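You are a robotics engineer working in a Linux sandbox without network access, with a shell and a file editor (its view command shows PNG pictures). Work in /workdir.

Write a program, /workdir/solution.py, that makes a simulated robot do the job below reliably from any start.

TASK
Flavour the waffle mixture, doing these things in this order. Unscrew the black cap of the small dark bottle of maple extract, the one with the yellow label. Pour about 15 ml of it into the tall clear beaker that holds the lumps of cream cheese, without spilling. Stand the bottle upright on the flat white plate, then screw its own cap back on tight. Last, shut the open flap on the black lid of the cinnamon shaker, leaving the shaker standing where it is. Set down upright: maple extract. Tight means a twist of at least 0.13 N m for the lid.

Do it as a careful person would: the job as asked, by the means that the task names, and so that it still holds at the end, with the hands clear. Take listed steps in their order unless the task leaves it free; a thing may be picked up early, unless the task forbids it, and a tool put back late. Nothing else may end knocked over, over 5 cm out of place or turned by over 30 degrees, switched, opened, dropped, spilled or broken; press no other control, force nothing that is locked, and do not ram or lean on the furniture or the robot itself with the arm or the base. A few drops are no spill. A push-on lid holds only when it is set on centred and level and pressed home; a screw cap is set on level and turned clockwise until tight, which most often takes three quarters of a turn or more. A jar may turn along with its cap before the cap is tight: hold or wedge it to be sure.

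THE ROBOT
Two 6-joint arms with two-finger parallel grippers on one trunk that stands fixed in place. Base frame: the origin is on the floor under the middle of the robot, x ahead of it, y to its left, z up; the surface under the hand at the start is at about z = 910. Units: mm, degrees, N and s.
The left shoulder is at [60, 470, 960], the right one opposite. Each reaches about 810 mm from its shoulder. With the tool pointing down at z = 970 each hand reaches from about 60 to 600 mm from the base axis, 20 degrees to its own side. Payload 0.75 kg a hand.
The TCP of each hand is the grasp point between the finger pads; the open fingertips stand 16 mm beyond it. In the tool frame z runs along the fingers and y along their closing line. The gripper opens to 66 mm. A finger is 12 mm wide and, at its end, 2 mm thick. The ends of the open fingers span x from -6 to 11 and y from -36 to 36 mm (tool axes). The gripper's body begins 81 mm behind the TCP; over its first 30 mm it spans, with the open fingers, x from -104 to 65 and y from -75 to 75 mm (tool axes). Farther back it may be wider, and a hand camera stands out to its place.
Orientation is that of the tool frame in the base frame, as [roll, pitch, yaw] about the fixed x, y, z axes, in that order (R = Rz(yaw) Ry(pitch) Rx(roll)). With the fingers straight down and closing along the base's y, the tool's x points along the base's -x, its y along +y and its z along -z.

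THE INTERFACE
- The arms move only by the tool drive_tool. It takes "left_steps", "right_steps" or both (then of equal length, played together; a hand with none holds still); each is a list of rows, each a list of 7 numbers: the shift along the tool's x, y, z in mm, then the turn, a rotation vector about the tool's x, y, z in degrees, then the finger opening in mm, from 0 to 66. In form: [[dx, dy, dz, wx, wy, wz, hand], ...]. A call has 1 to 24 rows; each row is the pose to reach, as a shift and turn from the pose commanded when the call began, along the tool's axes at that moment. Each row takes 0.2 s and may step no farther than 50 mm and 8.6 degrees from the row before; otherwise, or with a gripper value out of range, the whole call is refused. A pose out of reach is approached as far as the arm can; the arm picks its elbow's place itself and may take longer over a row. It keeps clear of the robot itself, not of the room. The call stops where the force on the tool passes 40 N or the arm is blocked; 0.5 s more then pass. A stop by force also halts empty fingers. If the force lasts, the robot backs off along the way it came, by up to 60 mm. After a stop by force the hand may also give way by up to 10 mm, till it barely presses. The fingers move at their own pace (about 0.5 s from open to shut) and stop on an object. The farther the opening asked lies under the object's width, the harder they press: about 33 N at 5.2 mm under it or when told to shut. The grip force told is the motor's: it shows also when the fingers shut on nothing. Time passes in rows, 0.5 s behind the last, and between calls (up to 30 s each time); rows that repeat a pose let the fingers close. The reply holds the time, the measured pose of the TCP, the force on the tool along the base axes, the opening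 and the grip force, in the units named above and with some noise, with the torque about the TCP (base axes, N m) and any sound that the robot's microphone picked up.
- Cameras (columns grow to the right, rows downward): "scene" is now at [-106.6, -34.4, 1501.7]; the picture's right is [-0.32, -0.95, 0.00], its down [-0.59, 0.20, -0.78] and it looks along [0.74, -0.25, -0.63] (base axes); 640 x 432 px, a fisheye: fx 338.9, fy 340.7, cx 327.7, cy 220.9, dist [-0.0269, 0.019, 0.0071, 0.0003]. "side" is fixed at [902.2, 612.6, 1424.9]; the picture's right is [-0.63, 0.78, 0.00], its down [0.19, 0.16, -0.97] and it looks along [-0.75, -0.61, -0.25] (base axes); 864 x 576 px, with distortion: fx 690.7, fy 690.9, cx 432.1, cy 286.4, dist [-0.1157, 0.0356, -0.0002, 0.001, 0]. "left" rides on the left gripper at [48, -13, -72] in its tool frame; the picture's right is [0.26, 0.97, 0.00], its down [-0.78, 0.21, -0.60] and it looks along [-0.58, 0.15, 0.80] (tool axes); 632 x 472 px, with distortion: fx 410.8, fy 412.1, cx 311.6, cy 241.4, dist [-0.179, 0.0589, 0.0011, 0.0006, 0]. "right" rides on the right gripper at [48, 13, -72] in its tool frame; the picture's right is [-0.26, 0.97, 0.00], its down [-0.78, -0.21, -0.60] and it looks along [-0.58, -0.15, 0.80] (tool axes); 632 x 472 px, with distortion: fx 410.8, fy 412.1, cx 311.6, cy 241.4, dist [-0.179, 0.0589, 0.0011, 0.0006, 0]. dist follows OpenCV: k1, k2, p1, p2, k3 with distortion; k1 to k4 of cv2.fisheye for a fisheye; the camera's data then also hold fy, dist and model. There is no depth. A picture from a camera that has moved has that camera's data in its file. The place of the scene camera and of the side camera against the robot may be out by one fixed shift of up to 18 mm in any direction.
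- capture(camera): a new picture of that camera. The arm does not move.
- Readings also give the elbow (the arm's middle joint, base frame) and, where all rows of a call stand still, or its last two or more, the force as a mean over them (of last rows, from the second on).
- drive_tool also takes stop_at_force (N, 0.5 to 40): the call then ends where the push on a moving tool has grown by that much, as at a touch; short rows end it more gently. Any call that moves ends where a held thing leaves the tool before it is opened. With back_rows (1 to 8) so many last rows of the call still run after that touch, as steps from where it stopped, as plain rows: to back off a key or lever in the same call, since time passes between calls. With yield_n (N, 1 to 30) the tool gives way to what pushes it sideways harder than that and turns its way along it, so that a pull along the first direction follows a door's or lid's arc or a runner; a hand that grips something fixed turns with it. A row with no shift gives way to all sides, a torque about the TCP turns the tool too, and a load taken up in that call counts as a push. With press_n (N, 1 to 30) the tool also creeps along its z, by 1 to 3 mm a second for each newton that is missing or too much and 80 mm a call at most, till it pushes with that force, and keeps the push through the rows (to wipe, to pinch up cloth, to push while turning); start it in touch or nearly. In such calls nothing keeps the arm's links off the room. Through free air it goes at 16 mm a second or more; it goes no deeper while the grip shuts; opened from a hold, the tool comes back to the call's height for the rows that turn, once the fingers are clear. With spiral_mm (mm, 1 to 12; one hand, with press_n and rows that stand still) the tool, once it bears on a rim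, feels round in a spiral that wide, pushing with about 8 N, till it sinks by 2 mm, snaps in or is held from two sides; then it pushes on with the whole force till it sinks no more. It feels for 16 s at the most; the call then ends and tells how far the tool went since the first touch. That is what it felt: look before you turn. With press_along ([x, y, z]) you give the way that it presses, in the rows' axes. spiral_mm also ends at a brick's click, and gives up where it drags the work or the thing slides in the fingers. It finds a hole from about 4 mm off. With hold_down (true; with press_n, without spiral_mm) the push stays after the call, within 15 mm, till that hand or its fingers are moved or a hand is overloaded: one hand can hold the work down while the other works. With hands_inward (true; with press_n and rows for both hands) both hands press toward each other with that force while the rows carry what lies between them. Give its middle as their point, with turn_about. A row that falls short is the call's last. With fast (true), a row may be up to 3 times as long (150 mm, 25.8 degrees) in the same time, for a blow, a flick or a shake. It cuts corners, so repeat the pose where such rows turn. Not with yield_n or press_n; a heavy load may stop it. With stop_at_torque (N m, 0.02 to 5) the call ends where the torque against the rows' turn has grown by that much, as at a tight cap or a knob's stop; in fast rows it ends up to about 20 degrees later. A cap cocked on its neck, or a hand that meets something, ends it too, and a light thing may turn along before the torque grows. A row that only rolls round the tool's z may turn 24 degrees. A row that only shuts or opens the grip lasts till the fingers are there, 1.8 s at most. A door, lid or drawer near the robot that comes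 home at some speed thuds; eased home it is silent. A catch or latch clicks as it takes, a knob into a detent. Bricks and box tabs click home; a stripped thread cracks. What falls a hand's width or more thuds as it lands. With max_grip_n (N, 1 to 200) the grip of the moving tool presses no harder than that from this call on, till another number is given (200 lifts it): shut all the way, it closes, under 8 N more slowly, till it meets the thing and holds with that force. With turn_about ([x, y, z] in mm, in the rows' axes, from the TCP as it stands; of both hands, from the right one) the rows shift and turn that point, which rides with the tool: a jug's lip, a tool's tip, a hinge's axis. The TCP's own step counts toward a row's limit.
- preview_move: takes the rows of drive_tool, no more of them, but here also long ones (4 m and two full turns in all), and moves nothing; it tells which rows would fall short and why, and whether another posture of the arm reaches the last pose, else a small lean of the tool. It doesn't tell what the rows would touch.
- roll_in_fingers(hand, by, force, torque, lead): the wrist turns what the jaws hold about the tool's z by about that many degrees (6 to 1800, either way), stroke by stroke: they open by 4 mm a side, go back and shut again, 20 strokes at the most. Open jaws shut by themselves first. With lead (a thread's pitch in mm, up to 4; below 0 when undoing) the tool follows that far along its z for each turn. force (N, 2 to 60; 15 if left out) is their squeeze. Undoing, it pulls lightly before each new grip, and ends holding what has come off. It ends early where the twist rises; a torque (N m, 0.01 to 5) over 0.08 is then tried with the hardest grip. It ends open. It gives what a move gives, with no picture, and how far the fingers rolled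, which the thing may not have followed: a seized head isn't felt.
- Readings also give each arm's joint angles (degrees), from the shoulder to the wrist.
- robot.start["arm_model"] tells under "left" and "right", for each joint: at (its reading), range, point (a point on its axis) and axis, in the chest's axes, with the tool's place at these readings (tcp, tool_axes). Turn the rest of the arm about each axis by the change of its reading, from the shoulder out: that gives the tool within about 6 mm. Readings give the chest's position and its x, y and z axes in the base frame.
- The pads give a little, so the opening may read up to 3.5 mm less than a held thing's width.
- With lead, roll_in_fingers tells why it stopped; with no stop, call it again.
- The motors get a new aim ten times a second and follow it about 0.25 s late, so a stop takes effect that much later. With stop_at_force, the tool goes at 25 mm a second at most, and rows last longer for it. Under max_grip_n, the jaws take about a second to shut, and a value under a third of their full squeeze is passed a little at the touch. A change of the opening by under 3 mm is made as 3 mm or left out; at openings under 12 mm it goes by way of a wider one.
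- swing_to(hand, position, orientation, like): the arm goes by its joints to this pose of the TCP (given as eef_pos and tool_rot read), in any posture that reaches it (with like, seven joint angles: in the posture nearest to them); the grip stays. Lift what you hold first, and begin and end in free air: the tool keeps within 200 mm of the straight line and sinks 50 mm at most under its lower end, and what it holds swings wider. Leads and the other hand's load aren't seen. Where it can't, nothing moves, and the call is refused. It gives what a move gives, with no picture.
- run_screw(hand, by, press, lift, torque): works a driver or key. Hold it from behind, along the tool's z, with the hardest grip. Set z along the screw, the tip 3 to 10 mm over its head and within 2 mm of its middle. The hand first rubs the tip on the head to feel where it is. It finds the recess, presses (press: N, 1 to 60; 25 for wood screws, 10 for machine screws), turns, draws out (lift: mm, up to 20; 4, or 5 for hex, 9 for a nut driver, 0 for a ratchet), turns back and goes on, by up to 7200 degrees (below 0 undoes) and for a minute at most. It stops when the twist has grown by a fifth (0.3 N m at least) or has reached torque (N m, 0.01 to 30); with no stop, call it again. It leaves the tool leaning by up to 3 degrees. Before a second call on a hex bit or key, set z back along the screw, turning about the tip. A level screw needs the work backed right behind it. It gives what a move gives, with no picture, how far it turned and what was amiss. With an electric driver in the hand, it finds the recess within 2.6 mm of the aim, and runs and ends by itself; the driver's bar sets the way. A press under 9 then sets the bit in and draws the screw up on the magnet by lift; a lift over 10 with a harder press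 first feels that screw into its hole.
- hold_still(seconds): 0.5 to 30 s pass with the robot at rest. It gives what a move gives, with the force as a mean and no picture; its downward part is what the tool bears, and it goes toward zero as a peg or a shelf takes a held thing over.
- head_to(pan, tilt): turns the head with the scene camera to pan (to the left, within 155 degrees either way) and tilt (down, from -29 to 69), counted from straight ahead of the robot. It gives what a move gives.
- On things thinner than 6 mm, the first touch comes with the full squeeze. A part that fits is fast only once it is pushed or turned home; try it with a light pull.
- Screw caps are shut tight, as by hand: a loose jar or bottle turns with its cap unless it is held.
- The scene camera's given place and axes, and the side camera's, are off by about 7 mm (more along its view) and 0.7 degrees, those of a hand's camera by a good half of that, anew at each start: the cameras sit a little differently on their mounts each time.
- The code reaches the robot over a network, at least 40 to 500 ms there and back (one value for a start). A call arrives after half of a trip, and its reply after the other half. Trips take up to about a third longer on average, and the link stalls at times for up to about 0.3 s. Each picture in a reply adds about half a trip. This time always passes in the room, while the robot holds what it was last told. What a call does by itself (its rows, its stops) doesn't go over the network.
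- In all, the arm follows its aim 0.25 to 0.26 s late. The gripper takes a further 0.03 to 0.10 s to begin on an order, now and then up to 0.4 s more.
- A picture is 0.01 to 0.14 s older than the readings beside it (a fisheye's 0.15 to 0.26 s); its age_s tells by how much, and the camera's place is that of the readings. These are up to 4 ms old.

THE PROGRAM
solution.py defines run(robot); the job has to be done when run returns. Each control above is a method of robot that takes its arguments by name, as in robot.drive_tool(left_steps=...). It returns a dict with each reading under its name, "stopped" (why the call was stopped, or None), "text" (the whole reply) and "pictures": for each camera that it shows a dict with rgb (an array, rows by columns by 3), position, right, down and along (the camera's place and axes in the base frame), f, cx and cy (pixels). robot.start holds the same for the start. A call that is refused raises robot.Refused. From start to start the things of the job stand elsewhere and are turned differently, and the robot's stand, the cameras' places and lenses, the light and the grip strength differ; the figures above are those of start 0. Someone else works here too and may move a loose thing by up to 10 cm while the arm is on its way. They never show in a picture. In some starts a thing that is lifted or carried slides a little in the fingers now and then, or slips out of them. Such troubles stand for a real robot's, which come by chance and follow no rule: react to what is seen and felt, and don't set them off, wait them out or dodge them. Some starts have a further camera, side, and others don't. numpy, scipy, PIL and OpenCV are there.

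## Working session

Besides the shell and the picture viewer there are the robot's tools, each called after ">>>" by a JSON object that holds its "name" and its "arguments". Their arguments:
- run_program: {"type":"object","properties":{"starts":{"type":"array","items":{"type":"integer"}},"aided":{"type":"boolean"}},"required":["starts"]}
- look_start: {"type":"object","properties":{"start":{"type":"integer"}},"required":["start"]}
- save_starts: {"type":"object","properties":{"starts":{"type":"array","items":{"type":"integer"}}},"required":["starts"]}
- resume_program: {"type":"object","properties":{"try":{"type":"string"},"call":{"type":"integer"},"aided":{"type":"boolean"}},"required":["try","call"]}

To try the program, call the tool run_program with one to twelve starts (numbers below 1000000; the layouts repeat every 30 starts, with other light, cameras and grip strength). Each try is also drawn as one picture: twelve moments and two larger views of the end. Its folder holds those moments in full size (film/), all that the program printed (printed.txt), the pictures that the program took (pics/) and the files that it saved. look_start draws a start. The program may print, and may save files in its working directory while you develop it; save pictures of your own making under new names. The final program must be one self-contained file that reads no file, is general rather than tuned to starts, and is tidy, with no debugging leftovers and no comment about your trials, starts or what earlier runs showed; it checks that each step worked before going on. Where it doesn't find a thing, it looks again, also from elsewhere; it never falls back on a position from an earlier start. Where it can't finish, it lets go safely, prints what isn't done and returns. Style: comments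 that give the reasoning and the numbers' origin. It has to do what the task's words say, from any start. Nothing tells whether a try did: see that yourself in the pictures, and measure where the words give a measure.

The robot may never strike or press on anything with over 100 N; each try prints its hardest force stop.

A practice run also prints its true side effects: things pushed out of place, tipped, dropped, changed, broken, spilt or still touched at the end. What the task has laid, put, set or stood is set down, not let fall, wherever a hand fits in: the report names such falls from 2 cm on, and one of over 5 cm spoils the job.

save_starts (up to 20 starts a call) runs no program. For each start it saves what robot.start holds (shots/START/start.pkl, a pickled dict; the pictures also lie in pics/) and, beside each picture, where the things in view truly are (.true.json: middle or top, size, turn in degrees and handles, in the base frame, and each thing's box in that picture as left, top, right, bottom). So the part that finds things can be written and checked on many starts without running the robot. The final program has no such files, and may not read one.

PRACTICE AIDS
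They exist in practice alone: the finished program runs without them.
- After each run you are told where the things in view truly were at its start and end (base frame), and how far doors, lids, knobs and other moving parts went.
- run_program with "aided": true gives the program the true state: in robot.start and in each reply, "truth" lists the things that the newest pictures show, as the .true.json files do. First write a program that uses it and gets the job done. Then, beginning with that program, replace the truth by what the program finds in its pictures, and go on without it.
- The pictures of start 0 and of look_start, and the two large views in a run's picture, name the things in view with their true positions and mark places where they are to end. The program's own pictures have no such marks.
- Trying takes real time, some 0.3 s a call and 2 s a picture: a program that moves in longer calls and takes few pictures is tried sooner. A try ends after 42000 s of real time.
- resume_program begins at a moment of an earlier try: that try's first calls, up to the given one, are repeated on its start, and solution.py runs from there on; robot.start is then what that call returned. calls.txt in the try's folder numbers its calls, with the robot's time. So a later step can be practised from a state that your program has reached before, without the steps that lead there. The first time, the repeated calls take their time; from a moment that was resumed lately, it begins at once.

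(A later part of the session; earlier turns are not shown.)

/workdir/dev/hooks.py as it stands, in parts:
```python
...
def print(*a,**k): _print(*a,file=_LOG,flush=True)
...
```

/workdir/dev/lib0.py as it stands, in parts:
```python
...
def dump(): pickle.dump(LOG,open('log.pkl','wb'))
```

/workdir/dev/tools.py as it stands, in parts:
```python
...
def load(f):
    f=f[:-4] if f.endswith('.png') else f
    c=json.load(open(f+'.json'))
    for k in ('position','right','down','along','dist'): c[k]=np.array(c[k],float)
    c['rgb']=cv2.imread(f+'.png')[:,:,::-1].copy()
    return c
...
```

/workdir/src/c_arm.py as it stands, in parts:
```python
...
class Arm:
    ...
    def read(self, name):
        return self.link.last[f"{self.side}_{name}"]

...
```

```bash
cd /workdir; cat src/d_job*
```

```text
# --------------------------------------------------------------------------------------- job

# Each thing with the least score that it has in the scene camera's pictures.
THINGS = {"bottle": (CAPPED, 0.42), "beaker": (DISTANT_BEAKER, 0.35), "plate": (PLATE, 0.45),
          "shaker": (SHAKER, 0.45)}
MOVED = 130.0  # someone may move a thing by 100 mm; the rest is for the cameras' errors
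HEAD = (-8.0, 47.0)  # pan and tilt that take in all that the arms can reach
CAP_WIDTH = 23.0
# The right TCP over the bottle's foot: to hold the cap as deep as the shoulder lets the fingertips
# go, and to carry the bottle by its body, where it can slide by 25 mm and still be held.
TOP_GRIP, CARRY_GRIP = 90.0, 45.0
# Pressed down and turned, the fingers creep along the cap by 4 mm. From here they don't reach the
# shoulder, where they would turn the bottle itself and a loose cap would feel tight.
SCREW_GRIP = 98.0
BODY_GRIP = 22.0  # the same for the left hand, whose body then stays under the right one's
FALLEN_GRIP = 52.0  # across a bottle that lies on its side; this leaves room for the left fingers
# The bottle's foot where the hands meet: between the shoulders and short of the counter, where
# nothing can be in the way.
STATION = np.array([110.0, -40.0, 995.0])
CARRY = 1000.0  # the height at which its foot clears what lies on the counter
# What lies about on the counter, as one vast cylinder: its side is the nearest that the edge comes.
CLUTTER = (9200.0, 0.0, 9000.0, COUNTER + 55)
WOUND, UNWOUND = 165.0, -165.0  # the right wrist's roll at either end of a stroke
CROSSED = 90.0  # and the roll, either way, at which the hands' fingers pass between each other
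WRIST_DOWN, WRIST_UP = np.array([0, 0, 0, 0, 45, 0]), np.array([0, 0, 0, 0, -45, 0])
# The left TCP from the rim's middle while it pours. The mouth, 69 mm from the TCP, is then 15 mm
# short of the middle, as the stream curves onward, and the bottle stays 12 mm over the rim.
POUR_SIDE, POUR_HEIGHT, HOVER = 84.0, 42.0, 75.0
CAP_GRIP = 19.0  # TCP over the counter to pick the cap up, which leaves 3 mm under the fingertips
PRESS = 32.0  # as hard as the stop at 40 N allows, with the joints' friction in the reading
FINGERTIP = np.array([1.0, 0.0, 16.0])
CAMERA_UP = -160.0  # the left wrist's roll that puts its camera on top, short of the joint's stop
READY_ROLL = 35.0  # with the hand's pitch a tilt of 45 degrees; a full bottle runs from about 65


def capped_at(foot):
    """The standing bottle as an obstacle."""
    return [(*foot[:2], BOTTLE_RADIUS, foot[2] + CAPPED_HEIGHT)]


class Job:
    def __init__(self, robot):
        self.link = Link(robot)
        self.left, self.right = Arm(self.link, "left"), Arm(self.link, "right")
        self.home = {arm: arm.order for arm in (self.left, self.right)}
        self.seen = {}  # where the scene camera last saw each thing's foot
        self.bias = np.zeros(3)  # from there to where the right hand finds it
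        self.spot = None  # a bare place on the counter
        self.hanging = self.held = None  # the load of the right and of the left hand, in its tool's axes
        self.cap = self.stood = None  # where the cap and the open bottle were set down
        self.cap_error = 0.0  # by how much the camera misjudges the cap's depth in the fingers
        self.station = None  # both arms' joints as the cap came off

    # ---- finding things

    def place(self, name):
        return self.seen[name] + self.bias

    def sight(self, view, name, sure=False, anywhere=False):
        """Note where a thing shows in a scene picture: near its last place, if it has one. Where a
        hand may be hiding it, only a sure sighting counts."""
        shape, least = THINGS[name]

        def allowed(feet):
            """Within the arms' reach; this leaves out the white bowl and the bottles by the wall."""
            by_right_hand = np.linalg.norm((feet - self.right.shoulder)[..., :2], axis=-1) < 640
            ahead = np.linalg.norm(feet[..., :2], axis=-1) < 760
            return (feet[..., 0] > 200) & (by_right_hand | (ahead & (name != "plate")))

        region = (self.seen[name], MOVED) if name in self.seen and not anywhere else ([450, -180, COUNTER], 680)
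        found = view.find(shape, *region, lean=0.5, rise=0, allowed=allowed)
        if name == "bottle" and found.score < least and not sure:  # before something black, only its label shows
            found, least = view.find(LABELLED, *region, lean=0.5, rise=0, allowed=allowed), 0.66
        if in_sight := found.score > (0.6 if sure else least) and allowed(found.foot):
            self.seen[name] = at_height(found.foot, COUNTER)
        return in_sight

    def survey(self, *needed):
        """Look for all things; for those needed, again with the head turned if they don't show."""
        view = self.link.look("scene")
        missing = [name for name in THINGS if not self.sight(view, name, name not in needed) and name in needed]
        for pan, tilt in ((20, 5), (-20, -8), (0, 0)) if missing else ():
            self.turn_head(pan, tilt)
            other = self.link.look("scene")
            missing = [name for name in missing if not self.sight(other, name, anywhere=True)]
        if missing:
            raise Trouble(f"cannot find the {missing[0]}")
        return view

    def turn_head(self, pan, tilt):
        self.link.call("head_to", pan=HEAD[0] + pan, tilt=HEAD[1] + tilt)
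        self.link.call("hold_still", seconds=0.5)  # its pictures are up to 0.26 s old

    def tall_things(self):
        return [(*self.place("beaker")[:2], BEAKER_RADIUS, COUNTER + BEAKER_HEIGHT),
                (*self.place("shaker")[:2], SHAKER_RADIUS, COUNTER + SHAKER_HEIGHT + FLAP_LENGTH)]

    def travel(self, arm, tcp, axes, near=None, also=(), **how):
        arm.travel(arm.needed(tcp, axes, near), [CLUTTER, *self.tall_things(), *also], **how)

    def go_home(self, arm, also=()):
        arm.travel(self.home[arm], [CLUTTER, *self.tall_things(), *also])

    def bare_spot(self, view):
        """The place in easy reach of the right hand with the most plain, pale counter round it.
        The spot chosen before stays while it has room for the open fingers."""
        x, y = np.meshgrid(np.arange(150, 700, 4.0), np.arange(-850, -50, 4.0))
        grid = np.stack([x, y, np.full_like(x, COUNTER)], -1)
        light = np.nan_to_num(view.at(view.light, grid - self.bias))
        plain = (light > 0.5) & (cv2.morphologyEx(light, cv2.MORPH_GRADIENT, np.ones((3, 3))) < 0.07)
        room = 4 * cv2.distanceTransform(np.pad(plain, 1).astype(np.uint8), cv2.DIST_L2, 5)[1:-1, 1:-1]
        # The rolling gripper sweeps 128 mm; it has to miss the beaker and a bottle on the plate.
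        for name, berth in (("plate", 130), ("beaker", 170), ("shaker", 140)):
            room = np.minimum(room, np.linalg.norm(grid - self.place(name), axis=-1) - berth)
        if self.spot is None or room.flat[np.argmin(np.linalg.norm(grid - self.spot, axis=-1))] < 35:
            reach = np.linalg.norm((grid - self.right.shoulder)[..., :2], axis=-1)
            remote = np.abs(reach - 380) + 0.3 * np.linalg.norm(grid - self.place("plate"), axis=-1)
            worth = np.where((reach > 320) & (reach < 485), np.minimum(room, 80) - 0.05 * remote, 0)
            if worth.max() < 20:
                raise Trouble("no bare place on the counter")
            self.spot = grid.reshape(-1, 3)[np.argmax(worth)]
        return self.spot

    # ---- the bottle in the right hand

    def down(self, point, roll=0.0):
        return aim(self.right.azimuth(point), 90, roll)

    def grasp_poses(self, foot, way):
        """For a way (pitch, swerve, roll, grip): the tool's axes, and two places to look from, on
        the camera's side, the grasp, and the lift, which draws in from the end of the reach. The
        middle of the pads, 8 mm beyond the TCP, meets the same height at any pitch."""
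        pitch, swerve, roll, grip = way
        axes, inward = aim(self.right.azimuth(foot) + swerve, pitch, roll), flat(self.right.shoulder - foot)
        grasp = foot + UP * (grip - 8) - 8 * axes[:, 2]
        lifted = grasp + UP * (CARRY - COUNTER) + unit(inward) * np.clip(norm(inward) - 470, 0, 30)
        return axes, [grasp + axes @ [30, 0, -95], grasp + axes @ [10, 0, -45], grasp, lifted]

    def room_for(self, foot, way):
        """The least clearance in the poses of a grasp, if all of them are well within reach."""
        arm = self.right
        axes, places = self.grasp_poses(foot, way)
        postures = [arm.posture(tcp, axes, self.home[arm]) for tcp in places]
        if any(joints is None or joints[2] < 36 or joints[4] < 15 for joints in postures):
            return -math.inf
        return arm.clearance(np.array(postures), self.tall_things()).min()

    def choose_grasp(self, foot, before):
        """Straight down and by the body if it can be; else pitched, turned or by the cap, as little
        as reach and room ask. Each drawback counts as so many mm of room."""
        ways = [(90, 0, roll, grip) for grip in (CARRY_GRIP, TOP_GRIP) for roll in range(-135, 136, 45)]
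        # Set down any flatter than this, the body grip would straighten the wrist.
        ways += [(pitch, swerve, 0, grip) for grip, flattest in ((CARRY_GRIP, 50), (TOP_GRIP, 40))
                 for pitch in (75, 62, flattest) for swerve in range(-60, 61, 15)]
        best = (-math.inf, 0, None)
        for way in ways:
            pitch, swerve, roll, grip = way
            worth = 4 * (way == before) - (90 - pitch) / 5 - abs(swerve) / 15 - abs(roll) / 45 - 15 * (grip == TOP_GRIP)
            if worth + 35 > best[0] and (room := self.room_for(foot, way)) > 5:
                best = max(best, (worth + min(room, 35), room, way))
        if not best[2]:
            raise Trouble("no room or reach to take the bottle")
        return best[2]

    def see_standing(self, foot, reach, rise):
        found = self.right.look().find(CAPPED, foot, reach, rise=rise)
        if found.score < 0.15:
            raise Lost("the bottle is not where it was seen")
        return self.right.plumb(found)

    def close_in(self):
        """Bring the open fingers round the bottle, looking before each step. Gives the bottle and
        the way to take it."""
        arm, foot = self.right, self.place("bottle")
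        way = self.choose_grasp(foot, None)
        for _ in range(5):
            axes, places = self.grasp_poses(foot, way)
            self.travel(arm, places[0], axes, self.home[arm], capped_at(foot))
            before = self.seen["bottle"], foot, way
            in_sight = self.sight(self.link.look("scene"), "bottle")
            if norm(self.seen["bottle"] - before[0]) > 15:
                foot = self.place("bottle")
                way = self.choose_grasp(foot, way)
                continue
            found = self.see_standing(foot, 50, 20)
            foot = at_height(found.foot, COUNTER)
            if not in_sight and norm(foot - before[1]) > 20:  # it may have been moved behind the hand
                self.go_home(arm, capped_at(foot))
                self.survey("bottle")
            self.bias = foot - self.seen["bottle"]  # the cameras' difference holds for all things
            way = self.choose_grasp(foot, way)
            if norm(foot - before[1]) < 15 and way == before[2]:
                break
        else:
            raise Lost("the bottle's place keeps changing")
        for step, within in ((1, 3), (2, 1.5), (2, 1.5)):
            axes, places = self.grasp_poses(found.foot, way)
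            if norm(places[step] - arm.tcp) < 2.5:
                break
            arm.go(places[step], axes, within, speed=80)
            found = self.see_standing(found.foot, 12, 12)
        if norm(flat(found.foot - self.place("bottle"))) < 20:
            self.bias = flat(found.foot - self.seen["bottle"])
        return found, way

    def see_bottle(self, shape, bottle, standing):
        """The bottle between the open right fingers, within 20 mm of where it is thought to be."""
        for _ in range(2):
            found = self.right.look().find(shape, bottle.foot, 20, bottle.axis, lean=5, rise=18)
            if found.score > 0.2:
                return self.right.plumb(found) if standing else found
        raise Trouble("the bottle is not between the right hand's fingers")

    def centre_on(self, shape, bottle, grip, standing=False):
        """Bring the TCP onto the bottle's axis, so far over its foot, and the tool in line with it."""
        arm = self.right
        for moves_left in (3, 2, 1, 0):
            bottle = self.see_bottle(shape, bottle, standing)
            seen = arm.in_hand(bottle)
            miss = seen.point(grip)
            if not moves_left or (norm(miss[:2]) < 1.7 and abs(miss[2]) < 2.5 and norm(seen.axis[:2]) < 0.035):
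                return bottle
            arm.descend(bottle.point(grip), between(arm.axes[:, 2], -bottle.axis) @ arm.axes, within=1.2, speed=40)

    def pick_bottle(self):
        """Gives the way that the bottle was taken."""
        arm = self.right
        self.seen.pop("bottle", None)  # the hand itself may have moved it
        self.survey("bottle")
        found, way = self.close_in()
        axes, (_, _, grasp, lifted) = self.grasp_poses(found.foot, way)
        width = CAP_WIDTH if way[3] == TOP_GRIP else 2 * BOTTLE_RADIUS
        arm.set_fingers(0)
        arm.check_hold(width)
        self.hang(found)
        arm.go(arm.tcp + 20 * UP + 5 * unit(flat(found.foot - self.place("beaker"))), axes, within=10, speed=50)
        arm.go(lifted, axes, within=10, speed=80)
        if arm.holds(width) and self.look_at_load() < 6:
            return way
        if arm.gap > CAP_WIDTH / 2:  # it hangs too low to be carried, so it goes back
            arm.go(grasp + 65 * UP, axes, speed=80)
            arm.lower(80)
        raise Lost("the bottle has slid in the fingers")

    def look_at_load(self):
        """Notes how the bottle hangs in the right hand now, and tells how far it has slid."""
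        believed = self.right.in_room(self.hanging)
        seen = self.right.look().find(LABELLED, believed.point(-10), 10, believed.axis, lean=4, rise=20)
        if seen.score < 0.3:
            return 0.0
        self.hang(seen)
        return (believed.foot - seen.foot) @ believed.axis

    def start_over(self):
        """Open the right hand and take it out of the scene camera's way."""
        arm = self.right
        arm.set_fingers(OPEN)
        floor = STATION[2] if norm(flat(arm.tcp - STATION)) < 60 else COUNTER
        if (low := floor + CAPPED_HEIGHT + 40 - arm.tcp[2]) > 0:
            self.withdraw(np.clip(low, 45, 90))
        self.go_home(arm)

    def hang(self, bottle):
        self.hanging = self.right.in_hand(bottle)
        self.right.load = [(*self.hanging.point(height), 24) for height in (18, 48)]

    def hang_cap(self, below):
        self.hanging, self.right.load = Found(below * UP, -UP, 1.0), [(0, 0, 8, 14)]

    def set_down(self, spot, look_again):
        """Stand what the right hand holds on a spot, which look_again() tells anew from above it."""
        arm = self.right

        def pose(height):
            axes = self.down(spot) @ between(self.hanging.axis, -UP)
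            return spot + UP * height - axes @ self.hanging.foot, axes

        for _ in range(4):
            height = next((h for h in range(90, 40, -10) if arm.reaches(*pose(h))), 40)
            self.travel(arm, *pose(height), speed=120)
            spot, before = look_again(), spot
            if norm(spot - before) < 30:
                break
        else:
            raise Trouble("the place to set down on keeps changing")
        # The hand is truly up to 12 mm lower than it reads, and the load may have slid down.
        arm.go(*pose(28), speed=80)
        if not arm.lower(48):
            raise Trouble("found no ground to set down on")
        stood = arm.in_room(self.hanging).foot
        arm.set_fingers(OPEN)
        return stood

    def set_aside(self):
        return self.set_down(self.spot, lambda: self.bare_spot(self.survey()))

    def withdraw(self, distance):
        self.right.go(self.right.tcp - distance * self.right.axes[:, 2], self.right.axes, within=10, speed=80)

    def see_fallen(self, near):
        """The bottle on its side, or None. From afar a standing one looks half like it."""
        view = self.link.look("scene")
        lying = view.find_lying(CAPPED, at_height(near, COUNTER + BOTTLE_RADIUS), 300)
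        standing = view.find(CAPPED, at_height(lying.foot, COUNTER), 100, lean=0.5, rise=0)
        if lying.score < max(standing.score, THINGS["bottle"][1]):
            return None
        sight = lying.point(CAPPED.middle) - view.eye  # surer than the distance
        middle = view.eye + sight * (COUNTER + BOTTLE_RADIUS - view.eye[2]) / sight[2] + self.bias
        return Found(middle - CAPPED.middle * lying.axis, lying.axis, lying.score)

    def across(self, bottle, pitch, swerve):
        """The place and the way to close the fingers across a lying bottle, with their tips about
        8 mm over the counter. The camera is on the foot's side, or under a pitched hand."""
        under = bottle.point(FALLEN_GRIP if pitch == 90 else 35) - BOTTLE_RADIUS * UP
        roll = bearing(-bottle.axis @ aim(self.right.azimuth(under) + swerve, pitch))
        if pitch == 90:
            return under, (pitch, swerve, np.clip(roll, UNWOUND, WOUND), BOTTLE_RADIUS + 4)
        return under, (pitch, swerve, (roll + 90) % 180 - 90, BOTTLE_RADIUS + 9)

    def fetch_fallen(self, bottle):
        """Taken from straight above, it is upright in a level hand and goes to the station.
        If it can only be taken aslant, it is laid on the bare spot. Tells which was done."""
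        arm = self.right

        def dip(slant):
            """By how many mm one open fingertip is lower than the middle between them."""
            return OPEN / 2 * abs(self.grasp_poses(*self.across(bottle, *slant))[0][2, 1])

        slants = sorted(itertools.product((75, 62, 50), range(-60, 61, 10)), key=dip)
        slant = next((slant for slant in [(90, 0), *slants]
                      if dip(slant) < 10 and self.room_for(*self.across(bottle, *slant)) > 0), None)
        if not slant:
            raise Trouble("no room or reach to take the fallen bottle")
        axes, places = self.grasp_poses(*self.across(bottle, *slant))
        self.travel(arm, places[0], axes, self.home[arm])
        for step, reach in ((1, 50), (2, 12)):
            bottle = arm.look().find_lying(CAPPED, bottle.point(CAPPED.middle), reach)
            if bottle.score < 0.3:
                raise Lost("the bottle does not lie where it was seen")
            axes, places = self.grasp_poses(*self.across(bottle, *slant))
            arm.descend(places[step], axes if step == 1 else arm.axes, within=2, speed=60)
        arm.set_fingers(0)
        arm.check_hold(2 * BOTTLE_RADIUS)
        if from_above := slant[0] == 90:
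            self.hang(arm.in_room(Found(np.array([FALLEN_GRIP, 0, 4]), np.array([-1.0, 0, 0]), 1.0)))
        else:
            self.hang(Found(self.across(bottle, *slant)[0], UP, 1.0))
        arm.go(places[3], axes, within=10, speed=80)
        if from_above:
            self.reach_in(arm, STATION + FALLEN_GRIP * UP, aim(arm.azimuth(STATION), 0))
            arm.check_hold(2 * BOTTLE_RADIUS)
        else:
            self.set_aside()
        return from_above

    def fetch_standing(self):
        """The left hand can take a standing bottle only if the right one holds its body from
        straight above. A bottle that allows no such grip is first moved to the bare spot."""
        for _ in range(3):
            pitch, _, _, grip = self.pick_bottle()
            if pitch == 90 and grip == CARRY_GRIP:
                self.travel(self.right, STATION + CARRY_GRIP * UP, self.down(STATION, CROSSED), speed=120)
                self.look_at_load()
                return True
            self.set_aside()
            self.withdraw(95)
        return False

    def fetch_bottle(self):
        self.turn_head(0, 0)
        self.bare_spot(self.survey(*THINGS))
        fallen = None
        for _ in range(8):
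            with contextlib.suppress(Lost):
                if self.fetch_fallen(fallen) if fallen else self.fetch_standing():
                    return
            left_at = self.right.tcp
            self.start_over()
            fallen = self.see_fallen(left_at)
        raise Trouble("cannot get hold of the bottle")

    # ---- two hands at the station

    def reach_in(self, arm, tcp, axes):
        """The wrist bends up for a level hand so near the shoulder. The arm turns first, folded."""
        ready = arm.needed(tcp, axes, WRIST_UP)
        arm.travel(np.r_[ready[0], self.home[arm][1:]], [CLUTTER, *self.tall_things()])
        arm.swing(ready)

    def release(self, arm):
        """A level hand lets go, and leaves the way it came."""
        arm.set_fingers(OPEN)
        arm.go(arm.tcp - 100 * arm.axes[:, 2], arm.axes, within=10, speed=80)
        arm.swing(np.r_[arm.joints[0], self.home[arm][1:]])
        self.go_home(arm)

    def hand_to_left(self):
        left, right = self.left, self.right
        bottle = right.in_room(self.hanging)
        axes = aim(left.azimuth(STATION), 0)
        self.reach_in(left, bottle.point(BODY_GRIP) - 100 * axes[:, 2], axes)
        for back, reach in ((50, 50), (0, 12), (0, 8)):
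            bottle = left.look().find(LABELLED, bottle.foot, reach, bottle.axis, lean=4, rise=reach)
            if bottle.score < 0.2:
                raise Trouble("the left hand cannot see the bottle")
            level = between(UP, bottle.axis) @ axes
            left.go(bottle.point(BODY_GRIP) - back * level[:, 2], level, within=4 if back else 2, speed=80)
        left.set_fingers(0)
        if not left.holds(2 * BOTTLE_RADIUS):
            raise Trouble("the left hand has missed the bottle")
        self.held = Found(np.array([BODY_GRIP, 0, 0]), np.array([-1.0, 0, 0]), 1.0)
        left.load = [(-height, 0, 0, 22) for height in (-4, 23, 50)]

    def unscrew(self):
        left, right = self.left, self.right
        bottle = right.in_room(self.hanging)
        self.station = {left: left.joints,
                        right: right.needed(bottle.point(TOP_GRIP), self.down(STATION, UNWOUND), WRIST_DOWN)}
        if right.joints[4] < 0:  # it has brought a fallen bottle
            self.release(right)
            self.travel(right, bottle.point(TOP_GRIP + 65), self.down(STATION, CROSSED), also=capped_at(bottle.foot))
        right.set_fingers(OPEN)
        right.go(bottle.point(TOP_GRIP + 8), right.axes, speed=80)
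        right.roll_to(WOUND)
        self.centre_on(CAPPED, bottle, TOP_GRIP)  # a grip off the roll's axis would wrench the bottle
        right.set_fingers(0)
        for _ in range(4):
            right.shift(2 * UP, UNWOUND - right.order[5], turn=50)
            self.station = {arm: arm.joints for arm in (left, right)}
            # A cap that is off lets the hands part; one still on its thread takes the bottle along.
            apart, order = right.tcp[2] - left.tcp[2], right.order
            right.go(right.tcp + 22 * UP, right.axes, within=30, speed=30)
            if right.tcp[2] - left.tcp[2] > apart + 13 and right.holds(CAP_WIDTH):
                self.hang_cap(16)
                return left.check_hold(2 * BOTTLE_RADIUS)
            right.drive(order, speed=30)
            right.set_fingers(CAP_WIDTH + 15)
            right.roll_to(WOUND)
            right.set_fingers(0)
        raise Trouble("the cap does not come off")

    def park_cap(self):
        self.right.go(self.right.tcp + 30 * UP, self.right.axes, within=10)
        self.cap = at_height(self.set_aside(), COUNTER)
        self.withdraw(90)

    def open_bottle(self):
        self.fetch_bottle()
        self.hand_to_left()
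        self.unscrew()
        self.park_cap()
```

```bash
cd /workdir; cat src/e_pour.py src/f_cap.py src/g_flap.py src/h_run.py; ls runs/064_start127; cat dev/lowers2.py
```

```text
    # ---- pouring

    def pour_pose(self, rim, height):
        """The left hand beside a rim, where rolling it tips the bottle's mouth over the opening."""
        left = self.left
        azimuth = left.azimuth(rim + POUR_SIDE * heading(left.azimuth(rim) + 90))
        beside = rim + POUR_SIDE * heading(azimuth + 90) - 6 * heading(azimuth)
        for pitch in (30, 25, 20):  # steeper keeps the gripper's body higher; flatter reaches farther
            joints = left.posture(beside + UP * HOVER + 30 * heading(azimuth), aim(azimuth, pitch), WRIST_DOWN)
            if joints is not None and joints[2] > 45:
                break
        return beside + UP * height, aim(azimuth, pitch)

    def line_up(self):
        """Bring the bottle over the rim. Each arm is up to 20 mm wrong about its own place, so the
        right hand's camera measures from bottle to beaker in one picture. Gives that camera's close
        view of the beaker's floor with the beaker, or None if the beaker is not where it was."""
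        left, right = self.left, self.right
        self.survey("beaker")
        left.go(left.tcp + 110 * UP, left.axes, within=10, speed=100)
        foot = self.place("beaker")
        tcp, axes = self.pour_pose(foot + UP * BEAKER_HEIGHT, HOVER)
        self.travel(left, tcp, axes, WRIST_DOWN, speed=120)
        axes = axes @ matrix(UP * READY_ROLL)
        left.go(tcp, axes, within=10)
        self.survey()
        if norm(self.place("beaker") - foot) > 20:
            return None
        azimuth = right.azimuth(foot)
        # The camera sits to one side, so this much aside it has the beaker between the fingers.
        aside = 1.6 * right.eye[1] * heading(azimuth + 90)
        self.travel(right, at_height(foot - 200 * heading(azimuth) + aside, 1075), aim(azimuth, 48), self.home[right])
        for reach in (50, 15, 15, 15, 15, 15, 15):
            view, believed = right.look(), left.in_room(self.held)
            beaker = view.find(BEAKER, foot, reach, lean=2, rise=20)
            bottle = view.find(UNCAPPED, believed.foot, 50, believed.axis, lean=5, rise=35)
            if beaker.score < 0.4 or bottle.score < 0.35:
                return None
            foot = beaker.foot
            miss = self.pour_pose(beaker.point(BEAKER_HEIGHT), POUR_HEIGHT)[0] - bottle.point(BODY_GRIP)
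            if norm(flat(miss)) < 6 and abs(miss[2]) < 4:
                break
            left.go(left.tcp + (flat(miss) if norm(flat(miss)) > 15 else miss), axes, within=2.5, speed=60)
        else:
            return None
        right.go(at_height(foot - 155 * heading(azimuth) + aside, COUNTER + 65), aim(azimuth, 52), within=8)
        self.link.call("hold_still", seconds=1)  # later pictures are compared with this one
        view = right.look()
        beaker = view.find(BEAKER, foot, 15, lean=2, rise=15)
        return (view, beaker) if beaker.score > 0.4 and norm(flat(beaker.foot - foot)) < 12 else None

    def tilt(self):
        return math.degrees(math.acos(self.left.in_room(self.held).axis[2]))

    def tip(self, degrees):
        if not self.left.drive(self.left.order + self.left.rolled(degrees), turn=20, rest=2):
            raise Trouble("the left hand was stopped while it poured")

    def dose(self, view, beaker):
        """Tip the bottle bit by bit while the extract gathers under the cheese. How full the bottle
        is only decides when it begins to run. 15 ml stand 4 mm deep, too little to read against the
        cheese; but the pool closes over the floor, 66 mm wide, at about 13 ml, and a step gives 2."""
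        wall = np.array([ring(34, height, range(-65, 66)) for height in np.arange(10, 34, 0.25)])
        wall = beaker.foot + wall @ view.frame(beaker.foot, beaker.axis)
        empty = view.at(view.light, wall)
        in_sight = np.isfinite(empty).all(0)
        if in_sight.mean() < 0.5:
            raise Trouble("cannot see the beaker's floor")

        def dark_band():
            """All along the front wall, how many mm have turned dark."""
            now = self.right.look()
            return 0.25 * (now.at(now.light, wall) < 0.55 * empty).sum(0)[in_sight]

        self.tip(20)
        while (band := dark_band()).mean() < 0.3:
            if self.tilt() > 110:
                raise Trouble("nothing has reached the beaker")
            self.tip(3)
        onset = self.tilt()
        # The floor closes 6 to 9 degrees after the first drops; 12 would be 20 ml at the least.
        while np.percentile(band, 10) < 3 and self.tilt() < onset + 11:
            self.tip(2 if self.tilt() < onset + 3 and band.mean() < 2 else 1.2)
            band = dark_band()
        self.tip(1.5)
        return dark_band

    def back_to_station(self):
        """There the left hand hides nothing from the scene camera."""
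        left = self.left
        self.go_home(self.right)
        tcp, axes = left.forward(self.station[left])[:2]
        if norm(tcp - left.tcp) > 20:
            self.travel(left, tcp + 110 * UP, axes, WRIST_UP, speed=120)
            left.go(tcp, axes, speed=80)
        left.check_hold(2 * BOTTLE_RADIUS)

    def pour(self):
        left = self.left
        for _ in range(4):
            if sight := self.line_up():
                break
            left.go(at_height(left.tcp, COUNTER + BEAKER_HEIGHT + HOVER), left.axes, within=10, speed=60)
            self.back_to_station()
        else:
            raise Trouble("cannot line the bottle up with the beaker")
        ready = left.order
        try:
            dark_band = self.dose(*sight)
            self.link.call("hold_still", seconds=0.5)
        finally:
            left.drive(ready)
            left.go(left.tcp + UP * (HOVER - POUR_HEIGHT), left.axes @ matrix(UP * -READY_ROLL), within=10, speed=60)
        if np.percentile(dark_band(), 25) < 3:
            raise Trouble("too little has reached the beaker")

    # ---- back to the right hand and onto the plate

    def hand_back(self):
        """Both arms return to the postures in which the cap came off, where the right hand has the
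        neck between its open fingers and sees what is left to correct."""
        right = self.right
        self.back_to_station()
        neck, down = right.forward(self.station[right])[:2]
        bottle = Found(neck - (TOP_GRIP + 4) * UP, UP, 1.0)  # an unscrewed cap stands 4 mm higher
        self.travel(right, neck + 65 * UP, down, self.station[right], [(*neck[:2], 40, neck[2])])
        right.go(neck + 10 * UP, down, speed=60)
        for _ in range(3):
            bottle = self.centre_on(UNCAPPED, bottle, BOTTLE_HEIGHT + 6)
            right.roll_to(-CROSSED)
            right.go(bottle.point(CARRY_GRIP), right.axes, within=2, speed=50)
            right.set_fingers(0)
            if right.holds(2 * BOTTLE_RADIUS):
                self.hang(bottle)
                self.release(self.left)
                return self.look_at_load()
            right.set_fingers(OPEN)
            self.withdraw(BOTTLE_HEIGHT + 12 - CARRY_GRIP)
            right.roll_to(UNWOUND)
        raise Trouble("the right hand cannot take the bottle back")

    def plate_spot(self, foot):
        """The plate's middle; if that is at the end of the hand's reach, a nearer part of its floor."""
        inward = flat(self.right.shoulder - foot)
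        return at_height(foot + unit(inward) * np.clip(norm(inward) - 490, 0, 25), COUNTER + PLATE_FLOOR)

    def look_at_plate(self):
        self.survey("plate")
        foot = self.place("plate")
        if norm(flat(foot - self.right.tcp)) < 60:
            rim = self.right.look().find(PLATE_RIM, foot, 30, lean=1, rise=10)
            foot = rim.foot if rim.score > 0.35 else foot
        return self.plate_spot(foot)

    def stand_on_plate(self):
        self.hand_back()
        stood = self.set_down(self.plate_spot(self.place("plate")), self.look_at_plate)
        # With empty fingers the whole bottle shows: its height, and by its lean the wrist's own.
        self.right.go(stood + UP * (BOTTLE_HEIGHT + 12), self.right.axes, speed=80)
        self.right.roll_to(UNWOUND)
        self.stood = self.centre_on(UNCAPPED, Found(stood, UP, 1.0), BOTTLE_HEIGHT + 6, standing=True).foot
        self.withdraw(45)

    # ---- the cap goes back on

    def seek(self, name, shape, near, height, roll, **doubt):
        """Find a thing from above with the right hand's camera, all round if it has been moved."""
        arm = self.right
        for reach, turn in ((25, roll), (130, 0), (130, 120), (130, -120)):
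            axes = self.down(near, turn)
            rise = next((h for h in range(60, 0, -10) if reach > 25 and arm.reaches(near + UP * (height + h), axes)), 0)
            self.travel(arm, near + UP * (height + rise), axes, also=capped_at(self.stood), speed=120)
            found = arm.look().find(shape, near, reach, **doubt)
            if found.score > 0.2:
                return found
        raise Trouble(f"cannot find the {name} again")

    def cap_depth(self):
        """How far the held cap's rim seems to be beyond the TCP. The line of sight to its top is
        surer than the distance, so it is cut with the tool's axis."""
        arm = self.right
        cap = arm.in_room(self.hanging)
        cap = arm.in_hand(arm.look().find(CAP_TOP, cap.foot - 4 * UP, 3, cap.axis, lean=2, rise=10))
        if cap.score < 0.3:
            return self.hanging.foot[2] + self.cap_error
        sight = cap.point(CAP_HEIGHT) - arm.eye
        return arm.eye[2] - sight[2] * (arm.eye[:2] @ sight[:2]) / (sight[:2] @ sight[:2]) + CAP_HEIGHT

    def pick_cap(self):
        """Two grips, a quarter turn apart, slide the cap onto the axis that the wrist rolls about."""
        arm = self.right
        for _ in range(4):
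            cap = self.seek("cap", CAP, self.cap, 90, 0, lean=2, rise=12)
            self.cap = at_height(cap.foot, self.cap[2])
            if norm(flat(cap.foot - arm.tcp)) > 25:
                continue
            axes = self.down(cap.foot)
            arm.go(cap.foot + 45 * UP, axes, within=2, speed=80)
            cap = arm.look().find(CAP, cap.foot, 10, lean=1, rise=6)
            if cap.score < 0.3:
                continue
            arm.descend(cap.foot + UP * CAP_GRIP, axes, within=1.5, speed=40)
            arm.set_fingers(0)
            if arm.holds(CAP_WIDTH):
                arm.set_fingers(CAP_WIDTH + 10)
                arm.roll_to(arm.order[5] - 90)
                arm.set_fingers(0)
            if arm.holds(CAP_WIDTH):
                self.hang_cap(arm.tcp[2] - cap.foot[2])
                self.cap_error = self.cap_depth() - self.hanging.foot[2]
                arm.go(arm.tcp + 20 * UP, arm.axes, within=10, speed=50)
                arm.go(arm.tcp + 50 * UP, arm.axes, within=10, speed=80)
                return arm.check_hold(CAP_WIDTH)
            arm.set_fingers(OPEN)
        raise Trouble("cannot pick the cap up")

    def find_mouth(self):
        """With the cap hovering over it, and the wrist rolled as it will be to set the cap on, since
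        the hand sags toward its heavy side. The cap hides the neck, so the bottle's height and lean
        are taken as known. Also notes whether the cap has slid in the fingers."""
        arm, height = self.right, BOTTLE_HEIGHT + CAP_HEIGHT + 25
        for _ in range(5):
            bottle = self.seek("bottle", UNCAPPED, self.stood, height, UNWOUND, lean=0.1, rise=0.2)
            self.stood = at_height(bottle.foot, self.stood[2])
            if norm(flat(bottle.foot - arm.tcp)) < 6:
                break
        arm.check_hold(CAP_WIDTH)
        self.hang_cap(max(self.cap_depth() - self.cap_error, self.hanging.foot[2] - 1))  # it only slides out
        return self.stood + BOTTLE_HEIGHT * UP

    def bottle_came_along(self):
        """Whether the bottle hangs from the lifted cap, which then has gone on unnoticed. Seen from
        above, the label's height is good to about 12 mm."""
        label = self.right.look().find(LABELLED, self.stood + 30 * UP, 6, lean=2, rise=14)
        return label.score > 0.35 and label.foot[2] > self.stood[2] + 20

    def set_cap_on(self):
        """The cap has little over a millimetre of play. Where it lands on the lip, it is lifted and
        tried beside; it is on when it has sunk over the neck, which it does by 11 mm."""
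        arm = self.right
        # A honeycomb of places from the middle outward, and farther along the camera's line of sight.
        # The hand drifts outward by 1.2 mm as it comes down.
        nudges = sorted(([1.9 * (i + j / 2), 1.65 * j, 0] for i in range(-3, 4) for j in range(-2, 3)),
                        key=lambda nudge: math.hypot(0.7 * nudge[0], nudge[1])) - np.array([1.2, 0, 0])
        for count in (7, 15, 15, 15):
            mouth = self.find_mouth()
            axes = self.down(mouth, UNWOUND)
            touches = [mouth[2] + self.hanging.foot[2]]  # the TCP's height at the lip: as seen, then as felt
            for nudge in nudges[:count] @ axes.T:
                lip = np.median(touches[-3:])
                landing = arm.needed(at_height(mouth + nudge, lip), axes)
                arm.go(*arm.on_arc(landing, 16), within=3, speed=40)
                arm.sink_to(lip + 6)
                over = max(arm.tcp[2] - lip, 4)
                arm.trim(*arm.on_arc(landing, over), 0.6)
                arm.lower(over + 16, by_shoulder=True)
                if arm.tcp[2] < lip - 6:
                    return arm.set_fingers(OPEN)
                touches.append(arm.tcp[2])
            arm.go(*arm.on_arc(landing, 25), within=5, speed=40)
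            if self.bottle_came_along():
                arm.lower(45, by_shoulder=True)
                return arm.set_fingers(OPEN)
        raise Trouble("the cap does not go onto the neck")

    def screw_stroke(self, force):
        """Turn clockwise while pressing down, then let go. Tells whether the twist read 0.17 N m or
        more over 160 degrees; with a cap that still runs, it reads 0.08, mostly the wrist's friction."""
        arm = self.right
        resting, twists, tight = arm.order, [], False
        for _ in range(4):
            arm.bear_down(force)
        while arm.order[5] < WOUND - 1 and not tight:
            if arm.bear_down(force, min(40, WOUND - arm.order[5])):
                twists.append(arm.read("wrist_torque")[2])
            tight = len(twists) > 3 and np.mean(twists[-4:]) > 0.17
        arm.drive(np.r_[resting[:5], arm.joints[5]], speed=40)
        arm.set_fingers(OPEN)
        return tight

    def screw_tight(self):
        """The left hand seldom reaches the plate. Pressed onto it with 30 N, the bottle slips only
        at about 0.2 N m, so a cap that takes it along in two fresh grips running is tight. A light
        stroke first runs the cap down its thread."""
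        arm, proofs = self.right, 0
        for force in [12] + 6 * [PRESS]:
            arm.roll_to(UNWOUND)
            self.stood = self.centre_on(CAPPED, Found(self.stood, UP, 1.0), SCREW_GRIP, standing=True).foot
            arm.set_fingers(0)
            arm.check_hold(CAP_WIDTH)  # the bare neck is 17 mm wide
            proofs = proofs + 1 if self.screw_stroke(force) and force == PRESS else 0
            if proofs == 2:
                return
        raise Trouble("the cap does not tighten")

    def cap_bottle(self):
        for _ in range(3):
            try:
                self.pick_cap()
                self.set_cap_on()
                self.screw_tight()
                break
            except Lost:  # it will lie under the place where the hand stopped
                self.cap = at_height(self.right.tcp, COUNTER)
                self.right.set_fingers(OPEN)
        else:
            raise Trouble("the cap keeps slipping from the fingers")
        self.withdraw(45)
        self.see_bottle(CAPPED, Found(self.stood, UP, 1.0), standing=True)
        self.go_home(self.right, capped_at(self.stood))

    # ---- the shaker

    def look_at_lid(self):
        """The lid's middle, a vector toward its open half, and the tool's axes. Pitched, and rolled
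        to have its camera on top, the hand looks straight down and reaches farthest."""
        arm = self.left
        for _ in range(4):
            self.survey("shaker")
            lid = self.place("shaker") + UP * SHAKER_HEIGHT
            beyond = lid + 90 * UP + 50 * heading(arm.azimuth(lid))
            pitch = next((p for p in (55, 45) if arm.reaches(beyond, aim(arm.azimuth(lid), p, CAMERA_UP))), 35)
            for height, reach in ((90, 60), (55, 15)):
                axes = aim(arm.azimuth(lid), pitch, CAMERA_UP)
                self.travel(arm, lid + height * UP - axes @ FINGERTIP, axes, self.home[arm])
                view = arm.look()
                found = view.find(LID, lid, reach, lean=2, rise=reach / 3 + 5)
                lid = found.foot
                if found.score < 0.3:
                    break
            else:
                # The open half is a brown sieve; the rest is black.
                angles = np.arange(0, 360, 10)
                top = lid + np.array([ring(radius, -2, angles) for radius in range(10, 25, 2)])
                r, g, _ = view.at(view.rgb, top).T
                return lid, np.nan_to_num(r - g).mean(1) @ [heading(angle) for angle in angles], axes
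            self.go_home(arm)
        raise Trouble("the left hand cannot see the shaker")

    def press_home(self):
        """Press harder and harder till it clicks. A catch may take 40 N at the flap's very edge, and
        so 60 N farther in. A steady push ends at the arm's stop, so brief ones are added to it."""
        arm, heard = self.left, self.link.heard
        heard.clear()
        arm.lower(32)
        for brief in (12, 24, 36):
            for force in (10, 18, 26, 26):
                if "click" not in heard:
                    arm.bear_down(force)
            if "click" not in heard:
                arm.push(brief)
        return "click" in heard

    def shut_flap(self):
        """The flap is hinged across the lid's middle. The shut fingers come down behind it, fold it
        over and press near its edge, which is still over the shaker's foot."""
        arm, open_side = self.left, np.zeros(3)
        for edge in (19, 22, 16):
            lid, brown, axes = self.look_at_lid()
            open_side += brown  # a flap that is nearly down hides the sieve
            forward, tip_on_lid = unit(open_side), lid - axes @ FINGERTIP
            arm.set_fingers(0)
            for ahead, height in ((-25, 50), (-25, 24), (edge, 22)):
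                arm.go(tip_on_lid + ahead * forward + UP * height, axes, within=2.5, speed=50)
            shut = self.press_home()
            arm.go(tip_on_lid + edge * forward + UP * 60, axes, within=10, speed=60)
            arm.set_fingers(OPEN)
            if shut:
                return self.go_home(arm)
        raise Trouble("the flap does not click shut")

    # ---- giving up

    def let_go(self):
        """Set down on the bare spot whatever is held, and take both hands clear."""
        left, right = self.left, self.right
        if left.joints[4] < 0 and not left.load:
            self.release(left)
        for last_load in (False, True):
            if right.load and right.gap > CAP_WIDTH / 2:
                self.set_aside()
            self.start_over()
            if last_load or not left.load or left.gap < CAP_WIDTH / 2:
                break
            self.hand_back()
        self.go_home(left)


def run(robot):
    job = Job(robot)
    steps = [("unscrew the cap", job.open_bottle), ("pour 15 ml into the beaker", job.pour),
             ("stand the bottle on the plate", job.stand_on_plate), ("screw the cap on tight", job.cap_bottle),
             ("shut the shaker's flap", job.shut_flap)]
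    for number, (name, step) in enumerate(steps):
        try:
            step()
        except (Trouble, robot.Refused) as trouble:
            print(f"Not done: {name}: {trouble}.")
            if step == job.pour:  # the bottle is best put away and shut all the same
                continue
            for name, _ in steps[number + 1:]:
                print(f"Not done: {name}.")
            try:
                job.let_go()
            except (Trouble, robot.Refused) as trouble:
                print(f"The hands stay as they are, rather than drop anything: {trouble}.")
            return
calls.txt
film.png
log.pkl
log.txt
looks.pkl
printed.txt
solution.py
state_fetch_bottle.pkl
state_hand_to_left.pkl
state_park_cap.pkl
state_pour.pkl
state_unscrew.pkl
import sys,pickle,glob,re,numpy as np
np.set_printoptions(precision=1,suppress=True,linewidth=200)
tot=0
for n in range(int(sys.argv[1]),int(sys.argv[2])+1):
  for run in sorted(glob.glob(f'/workdir/runs/{n:03d}_start*')):
    try: C,F=pickle.load(open(run+'/log.pkl','rb'))
    except Exception: continue
    C={c[0]:c[2] for c in C}; L=open(run+'/log.txt').read().split('\n')
    for i,l in enumerate(L):
        m=re.match(r'\s+lower (\d+) True \[(.*?)\] by \[(.*?)\]',l)
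        if not m: continue
        k=int(m[1]); step=next((x.split()[1] for x in L[i:] if x.startswith('==')),'?')
        s='left' if step=='shut_flap' else 'right'; by=float(m[3].split()[2])
        z=lambda j:C[j][s+'_eef_pos'][2]
        cand=[j for j in range(k-1,k-30,-1) if all(x in C for x in range(j,k))]
        j=min(cand,key=lambda j:abs(z(k)-z(j)-by)+0.02*(k-j))
        Z=np.array([z(x) for x in range(j,k)]); tot+=1
        for c in range(2,len(Z)-2):
            if Z[0]-Z[c]>1 and Z[c-2]-Z[c]<1.2 and Z[c]-Z[-1]>2: print(run[-10:],step,k,'early at',c,-np.diff(Z)); break
print(tot)
```

```bash
cd /workdir; cat > /tmp/l127.py <<'E'
import pickle,numpy as np,sys
np.set_printoptions(precision=1,suppress=True,linewidth=200)
C,F=pickle.load(open('runs/064_start127/log.pkl','rb'))
for c in C:
    if c[0]>=152:
        r=c[2]
        print(c[0],c[1],np.array(r.get('right_eef_pos',[])),np.array(r.get('right_force',[])),r.get('stopped'), np.array(r.get('right_joint angles',[])))
E
python3 /tmp/l127.py; sed -n 150,180p runs/064_start127/calls.txt | cut -c1-220
```

```text
152 drive_tool [ 332.6 -371.4 1047.7] [0.8 1.  6.1] None [ 18.  -14.2   0.  107.7   2.8  84.7  -1.3]
155 drive_tool [ 326.9 -374.2  988.4] [ 0.5 -0.8  6.1] None [ 18.2 -13.3   0.  118.3   2.3  73.7  -0.7]
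156 drive_tool [ 327.  -373.8  984.2] [1.4 0.  6.1] None [ 18.3 -13.    0.  118.9   2.3  72.8  -0.6]
157 drive_tool [ 327.5 -373.4  980.8] [ 1.1 -0.9  5.5] None [ 18.3 -12.8   0.  119.3   2.3  72.1  -0.6]
158 drive_tool [ 326.9 -373.5  978.6] [ 1.9 -1.6  5.9] None [ 18.4 -12.7   0.  119.7   2.3  71.7  -0.5]
159 drive_tool [ 326.8 -373.1  974.7] [ 1.4 -1.   5.8] None [ 18.5 -12.5   0.  120.2   2.3  70.9  -0.5]
160 drive_tool [ 326.4 -372.8  972.2] [ 2.  -0.5  5.4] None [ 18.5 -12.4   0.  120.7   2.3  70.4  -0.4]
161 drive_tool [ 326.7 -372.6  969.9] [1.6 0.1 6.3] None [ 18.6 -12.1   0.  120.9   2.3  69.9  -0.4]
162 drive_tool [ 326.6 -372.6  967. ] [ 2.1 -0.2  5.7] None [ 18.6 -12.    0.  121.3   2.3  69.4  -0.4]
163 drive_tool [ 326.8 -372.4  963.7] [1.3 1.1 5.7] None [ 18.6 -11.7   0.  121.7   2.3  68.7  -0.4]
164 drive_tool [ 326.9 -372.7  962.6] [ 1.7  0.9 15.2] None [ 18.6 -11.7   0.  121.9   2.2  68.3  -0.4]
165 drive_tool [ 327.1 -372.3  962.1] [ 3.   0.7 22.3] None [ 18.6 -11.8   0.  122.2   2.3  67.9  -0.4]
166 drive_tool [ 327.5 -371.8  961. ] [ 1.   1.7 26.8] None [ 18.6 -12.    0.  122.5   2.3  67.3  -0.6]
167 drive_tool [ 328.1 -372.1  959.6] [ 1.4  1.2 27.9] None [ 18.6 -12.    0.  122.9   2.3  66.6  -0.6]
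168 drive_tool [ 328.3 -371.8  958. ] [ 1.7 -0.3 27.3] None [ 18.6 -12.    0.  123.2   2.3  66.   -0.6]
169 drive_tool [ 328.8 -371.7  956.8] [-1.2  0.8 29.3] None [ 18.6 -12.    0.  123.5   2.3  65.4  -0.8]
170 drive_tool [ 329.1 -371.9  955. ] [ 1.   1.7 29.5] None [ 18.6 -12.    0.  123.8   2.3  64.8  -0.8]
171 drive_tool [ 329.2 -371.7  952.9] [ 0.7 -0.2 30. ] None [ 18.6 -12.    0.  124.3   2.3  64.1  -0.8]
172 drive_tool [ 329.4 -372.   951.1] [-0.1  2.7 31.1] None [ 18.5 -12.    0.  124.7   2.4  63.4  -1.1]
173 drive_tool [ 329.8 -371.7  948.8] [-0.6  1.7 31.2] None [ 18.5 -12.    0.  125.1   2.4  62.6  -1.1]
174 drive_tool [ 329.3 -372.   946.5] [ 0.4  2.7 30.2] None [ 18.5 -12.    0.  125.6   2.4  61.9  -1.2]
175 drive_tool [ 329.3 -372.1  944.3] [ 2.4  2.2 32.9] None [ 18.5 -11.9   0.  126.1   2.4  61.2  -1.2]
176 drive_tool [ 329.2 -371.9  942.4] [ 1.9  1.8 30.8] None [ 18.5 -11.9   0.  126.5   2.5  60.6  -1.2]
177 drive_tool [ 328.8 -372.1  940. ] [ 2.8  1.9 32.4] None [ 18.5 -11.8   0.  126.9   2.5  60.   -1.2]
150 242.4 s drive_tool
151 242.6 s capture
152 248.9 s drive_tool
153 249.1 s capture
154 250.4 s capture
155 252.8 s drive_tool
156 253.8 s drive_tool
157 254.7 s drive_tool
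158 255.6 s drive_tool
159 256.5 s drive_tool
160 257.4 s drive_tool
161 258.4 s drive_tool
162 259.3 s drive_tool
163 260.2 s drive_tool
164 261.1 s drive_tool
165 262.1 s drive_tool
166 263.0 s drive_tool
167 263.9 s drive_tool
168 264.8 s drive_tool
169 265.7 s drive_tool
170 266.6 s drive_tool
171 267.6 s drive_tool
172 268.5 s drive_tool
173 269.4 s drive_tool
174 270.3 s drive_tool
175 271.2 s drive_tool
176 272.2 s drive_tool
177 273.1 s drive_tool
178 273.3 s capture
179 273.7 s capture
180 274.1 s capture
```

```bash
cd /workdir; cat dev/x4.py | head -80; cat > dev/lowers3.py <<'E'
import sys,pickle,glob,re,numpy as np
np.set_printoptions(precision=0,suppress=True,linewidth=200)
out=[]
for n in range(int(sys.argv[1]),int(sys.argv[2])+1):
  for run in sorted(glob.glob(f'/workdir/runs/{n:03d}_start*')):
    try: C,F=pickle.load(open(run+'/log.pkl','rb'))
    except Exception: continue
    C={c[0]:c[2] for c in C}; L=open(run+'/log.txt').read().split('\n')
    for i,l in enumerate(L):
        m=re.match(r'\s+lower (\d+) (True|False) \[(.*?)\] by \[(.*?)\]',l)
        if not m: continue
        k=int(m[1]); step=next((x.split()[1] for x in L[i:] if x.startswith('==') or x.startswith('FAIL')),'?')
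        s='left' if step=='shut_flap' else 'right'; by=float(m[4].split()[2])
        z=lambda j:C[j][s+'_eef_pos'][2]
        cand=[j for j in range(k-1,k-30,-1) if all(x in C for x in range(j,k+1))]
        if not cand: continue
        j=min(cand,key=lambda j:abs(z(k)-z(j)-by)+0.02*(k-j))
        Z=np.array([z(x) for x in range(j,k+1)]); Fz=np.array([C[x][s+'_force'][2] for x in range(j,k+1)])
        el=C[k][s+'_joint angles'][3]
        out.append((run[-12:],step,k,m[2],Z,Fz,el))
pickle.dump(out,open('/tmp/lowers.pkl','wb'))
print(len(out))
E
python3 dev/lowers3.py 45 64
```

```text
def finish(job):
    job.withdraw(45); job.see_bottle(CAPPED,Found(job.stood,UP,1.0),True); job.go_home(job.right,capped_at(job.stood))
def fetch_cap(job): job.pick_cap(); job.set_cap_on()
def capshot(job):
    a=job.right; v=a.look(); b=a.in_room(job.hanging); f=a.in_hand(v.find(CAP,b.foot-4*UP,5,lean=3,rise=10)); print('cap in hand',f.foot,f.axis*57.3,'believed',job.hanging.foot,tru())
def t(job): job.link.look('scene'); print(tru()); show(job.right)
def prep(job):
    job.link.call("head_to", pan=HEAD[0], tilt=HEAD[1]); job.link.call("hold_still", seconds=0.5); job.survey(*THINGS)
_ll=Job.look_at_lid
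def _ll2(self):
    r=_ll(self); print('   lid',r[0],'forward %.0f size %.2f'%(bearing(r[1]),norm(r[1])),'pitch %.0f'%math.degrees(math.asin(-r[2][2,2])),[(k,t['centre']) for k,t in DEV['truth'].items() if 'flap' in k or 'shaker cap' in k]); return r
Job.look_at_lid=_ll2
def relook(job): job.look_at_lid()

_hc=Job.hang_cap
def _hc2(self,b): _hc(self,b); print('   hang_cap %.1f'%b)
Job.hang_cap=_hc2
_hb=Job.hand_back
def _hb2(self): _hb(self); print('   handed back',DEV['n'],DEV['t'],self.right.tcp,tru())
Job.hand_back=_hb2
_tip=Job.tip
def _tip2(self,d): t=_time.time(); _tip(self,d); print('   tip',DEV['n'],'t',DEV['t'],'tilt %.1f'%self.tilt(),'real %d'%(_time.time()-t),tru('maple extract bottle'))
Job.tip=_tip2
_at=View.at
def _at2(self,im,P):
    r=_at(self,im,P)
    if P.shape==(96,131,3):
        if 'empty' not in DEV or DEV['empty'][0] is not P: DEV['empty']=(P,r)
        else:
            e=DEV['empty'][1]; b=.25*(r<.55*e).sum(0)[np.isfinite(e).all(0)]; print('      band',DEV['n'],np.percentile(b,[10,25,50,75]),'mean %.1f'%b.mean(),'seen %.2f'%np.isfinite(e).all(0).mean())
    return r
View.at=_at2

_sd=Job.set_down
def _sd2(self,*a):
    r=_sd(self,*a); print('   stood',r); return r
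Job.set_down=_sd2
_co=Job.centre_on
def _co2(self,shape,b,grip,standing=False):
    n=DEV['n']; t=self.right.tcp; r=_co(self,shape,b,grip,standing); s=self.right.in_hand(r)
    print('   centred',SHAPES[id(shape)],'calls',DEV['n']-n,'moved',self.right.tcp-t,'miss',s.point(grip),'lean',s.axis[:2]*57.3,'sc %.2f'%r.score); return r
Job.centre_on=_co2
_fm=Job.find_mouth
def _fm2(self):
    s=self.stood; r=_fm(self); DEV['mouth']=r; print('   mouth moved',(self.stood-s)@self.down(s,UNWOUND)); return r
Job.find_mouth=_fm2
_cd=Job.cap_depth
def _cd2(self):
    r=_cd(self); print('   seen_depth %.1f'%r); return r
Job.cap_depth=_cd2
_sc=Job.set_cap_on
def _sc2(self):
    _sc(self); print('   seated depth %.1f'%(self.right.tcp[2]-self.stood[2]-79)); self.link.look('scene'); print('== set_cap_on',DEV['n'],tru()); print('   mouth err',((self.right.tcp-DEV['mouth'])@self.right.axes)[:2])
Job.set_cap_on=_sc2

def trace(job):
    c=Link.call
    def _t(self,name,**kw):
        r=c(self,name,**kw)
        if 'clock' in r: print('    ~',DEV['n'],'L',job.left.tcp,job.left.axes[:,0]*57.3,'R',job.right.tcp,job.right.gap,tru('maple extract bottle'))
        return r
    Link.call=_t
    s=Arm.set_fingers
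    def _s(self,o):
        if o==0: self.link.look('right'); self.link.look('left')
        s(self,o)
    Arm.set_fingers=_s

_lal=Job.look_at_load
def _lal2(self):
    r=_lal(self); print('   load slid %.1f'%r,self.hanging.foot,self.hanging.axis*57.3,tru('maple extract bottle')); return r
Job.look_at_load=_lal2
_cg=Job.choose_grasp
def _cg2(self,*a):
    t=_time.process_time(); r=_cg(self,*a); print('   way',r,'cpu %.1f'%(_time.process_time()-t),'bias',self.bias); return r
Job.choose_grasp=_cg2
479
```

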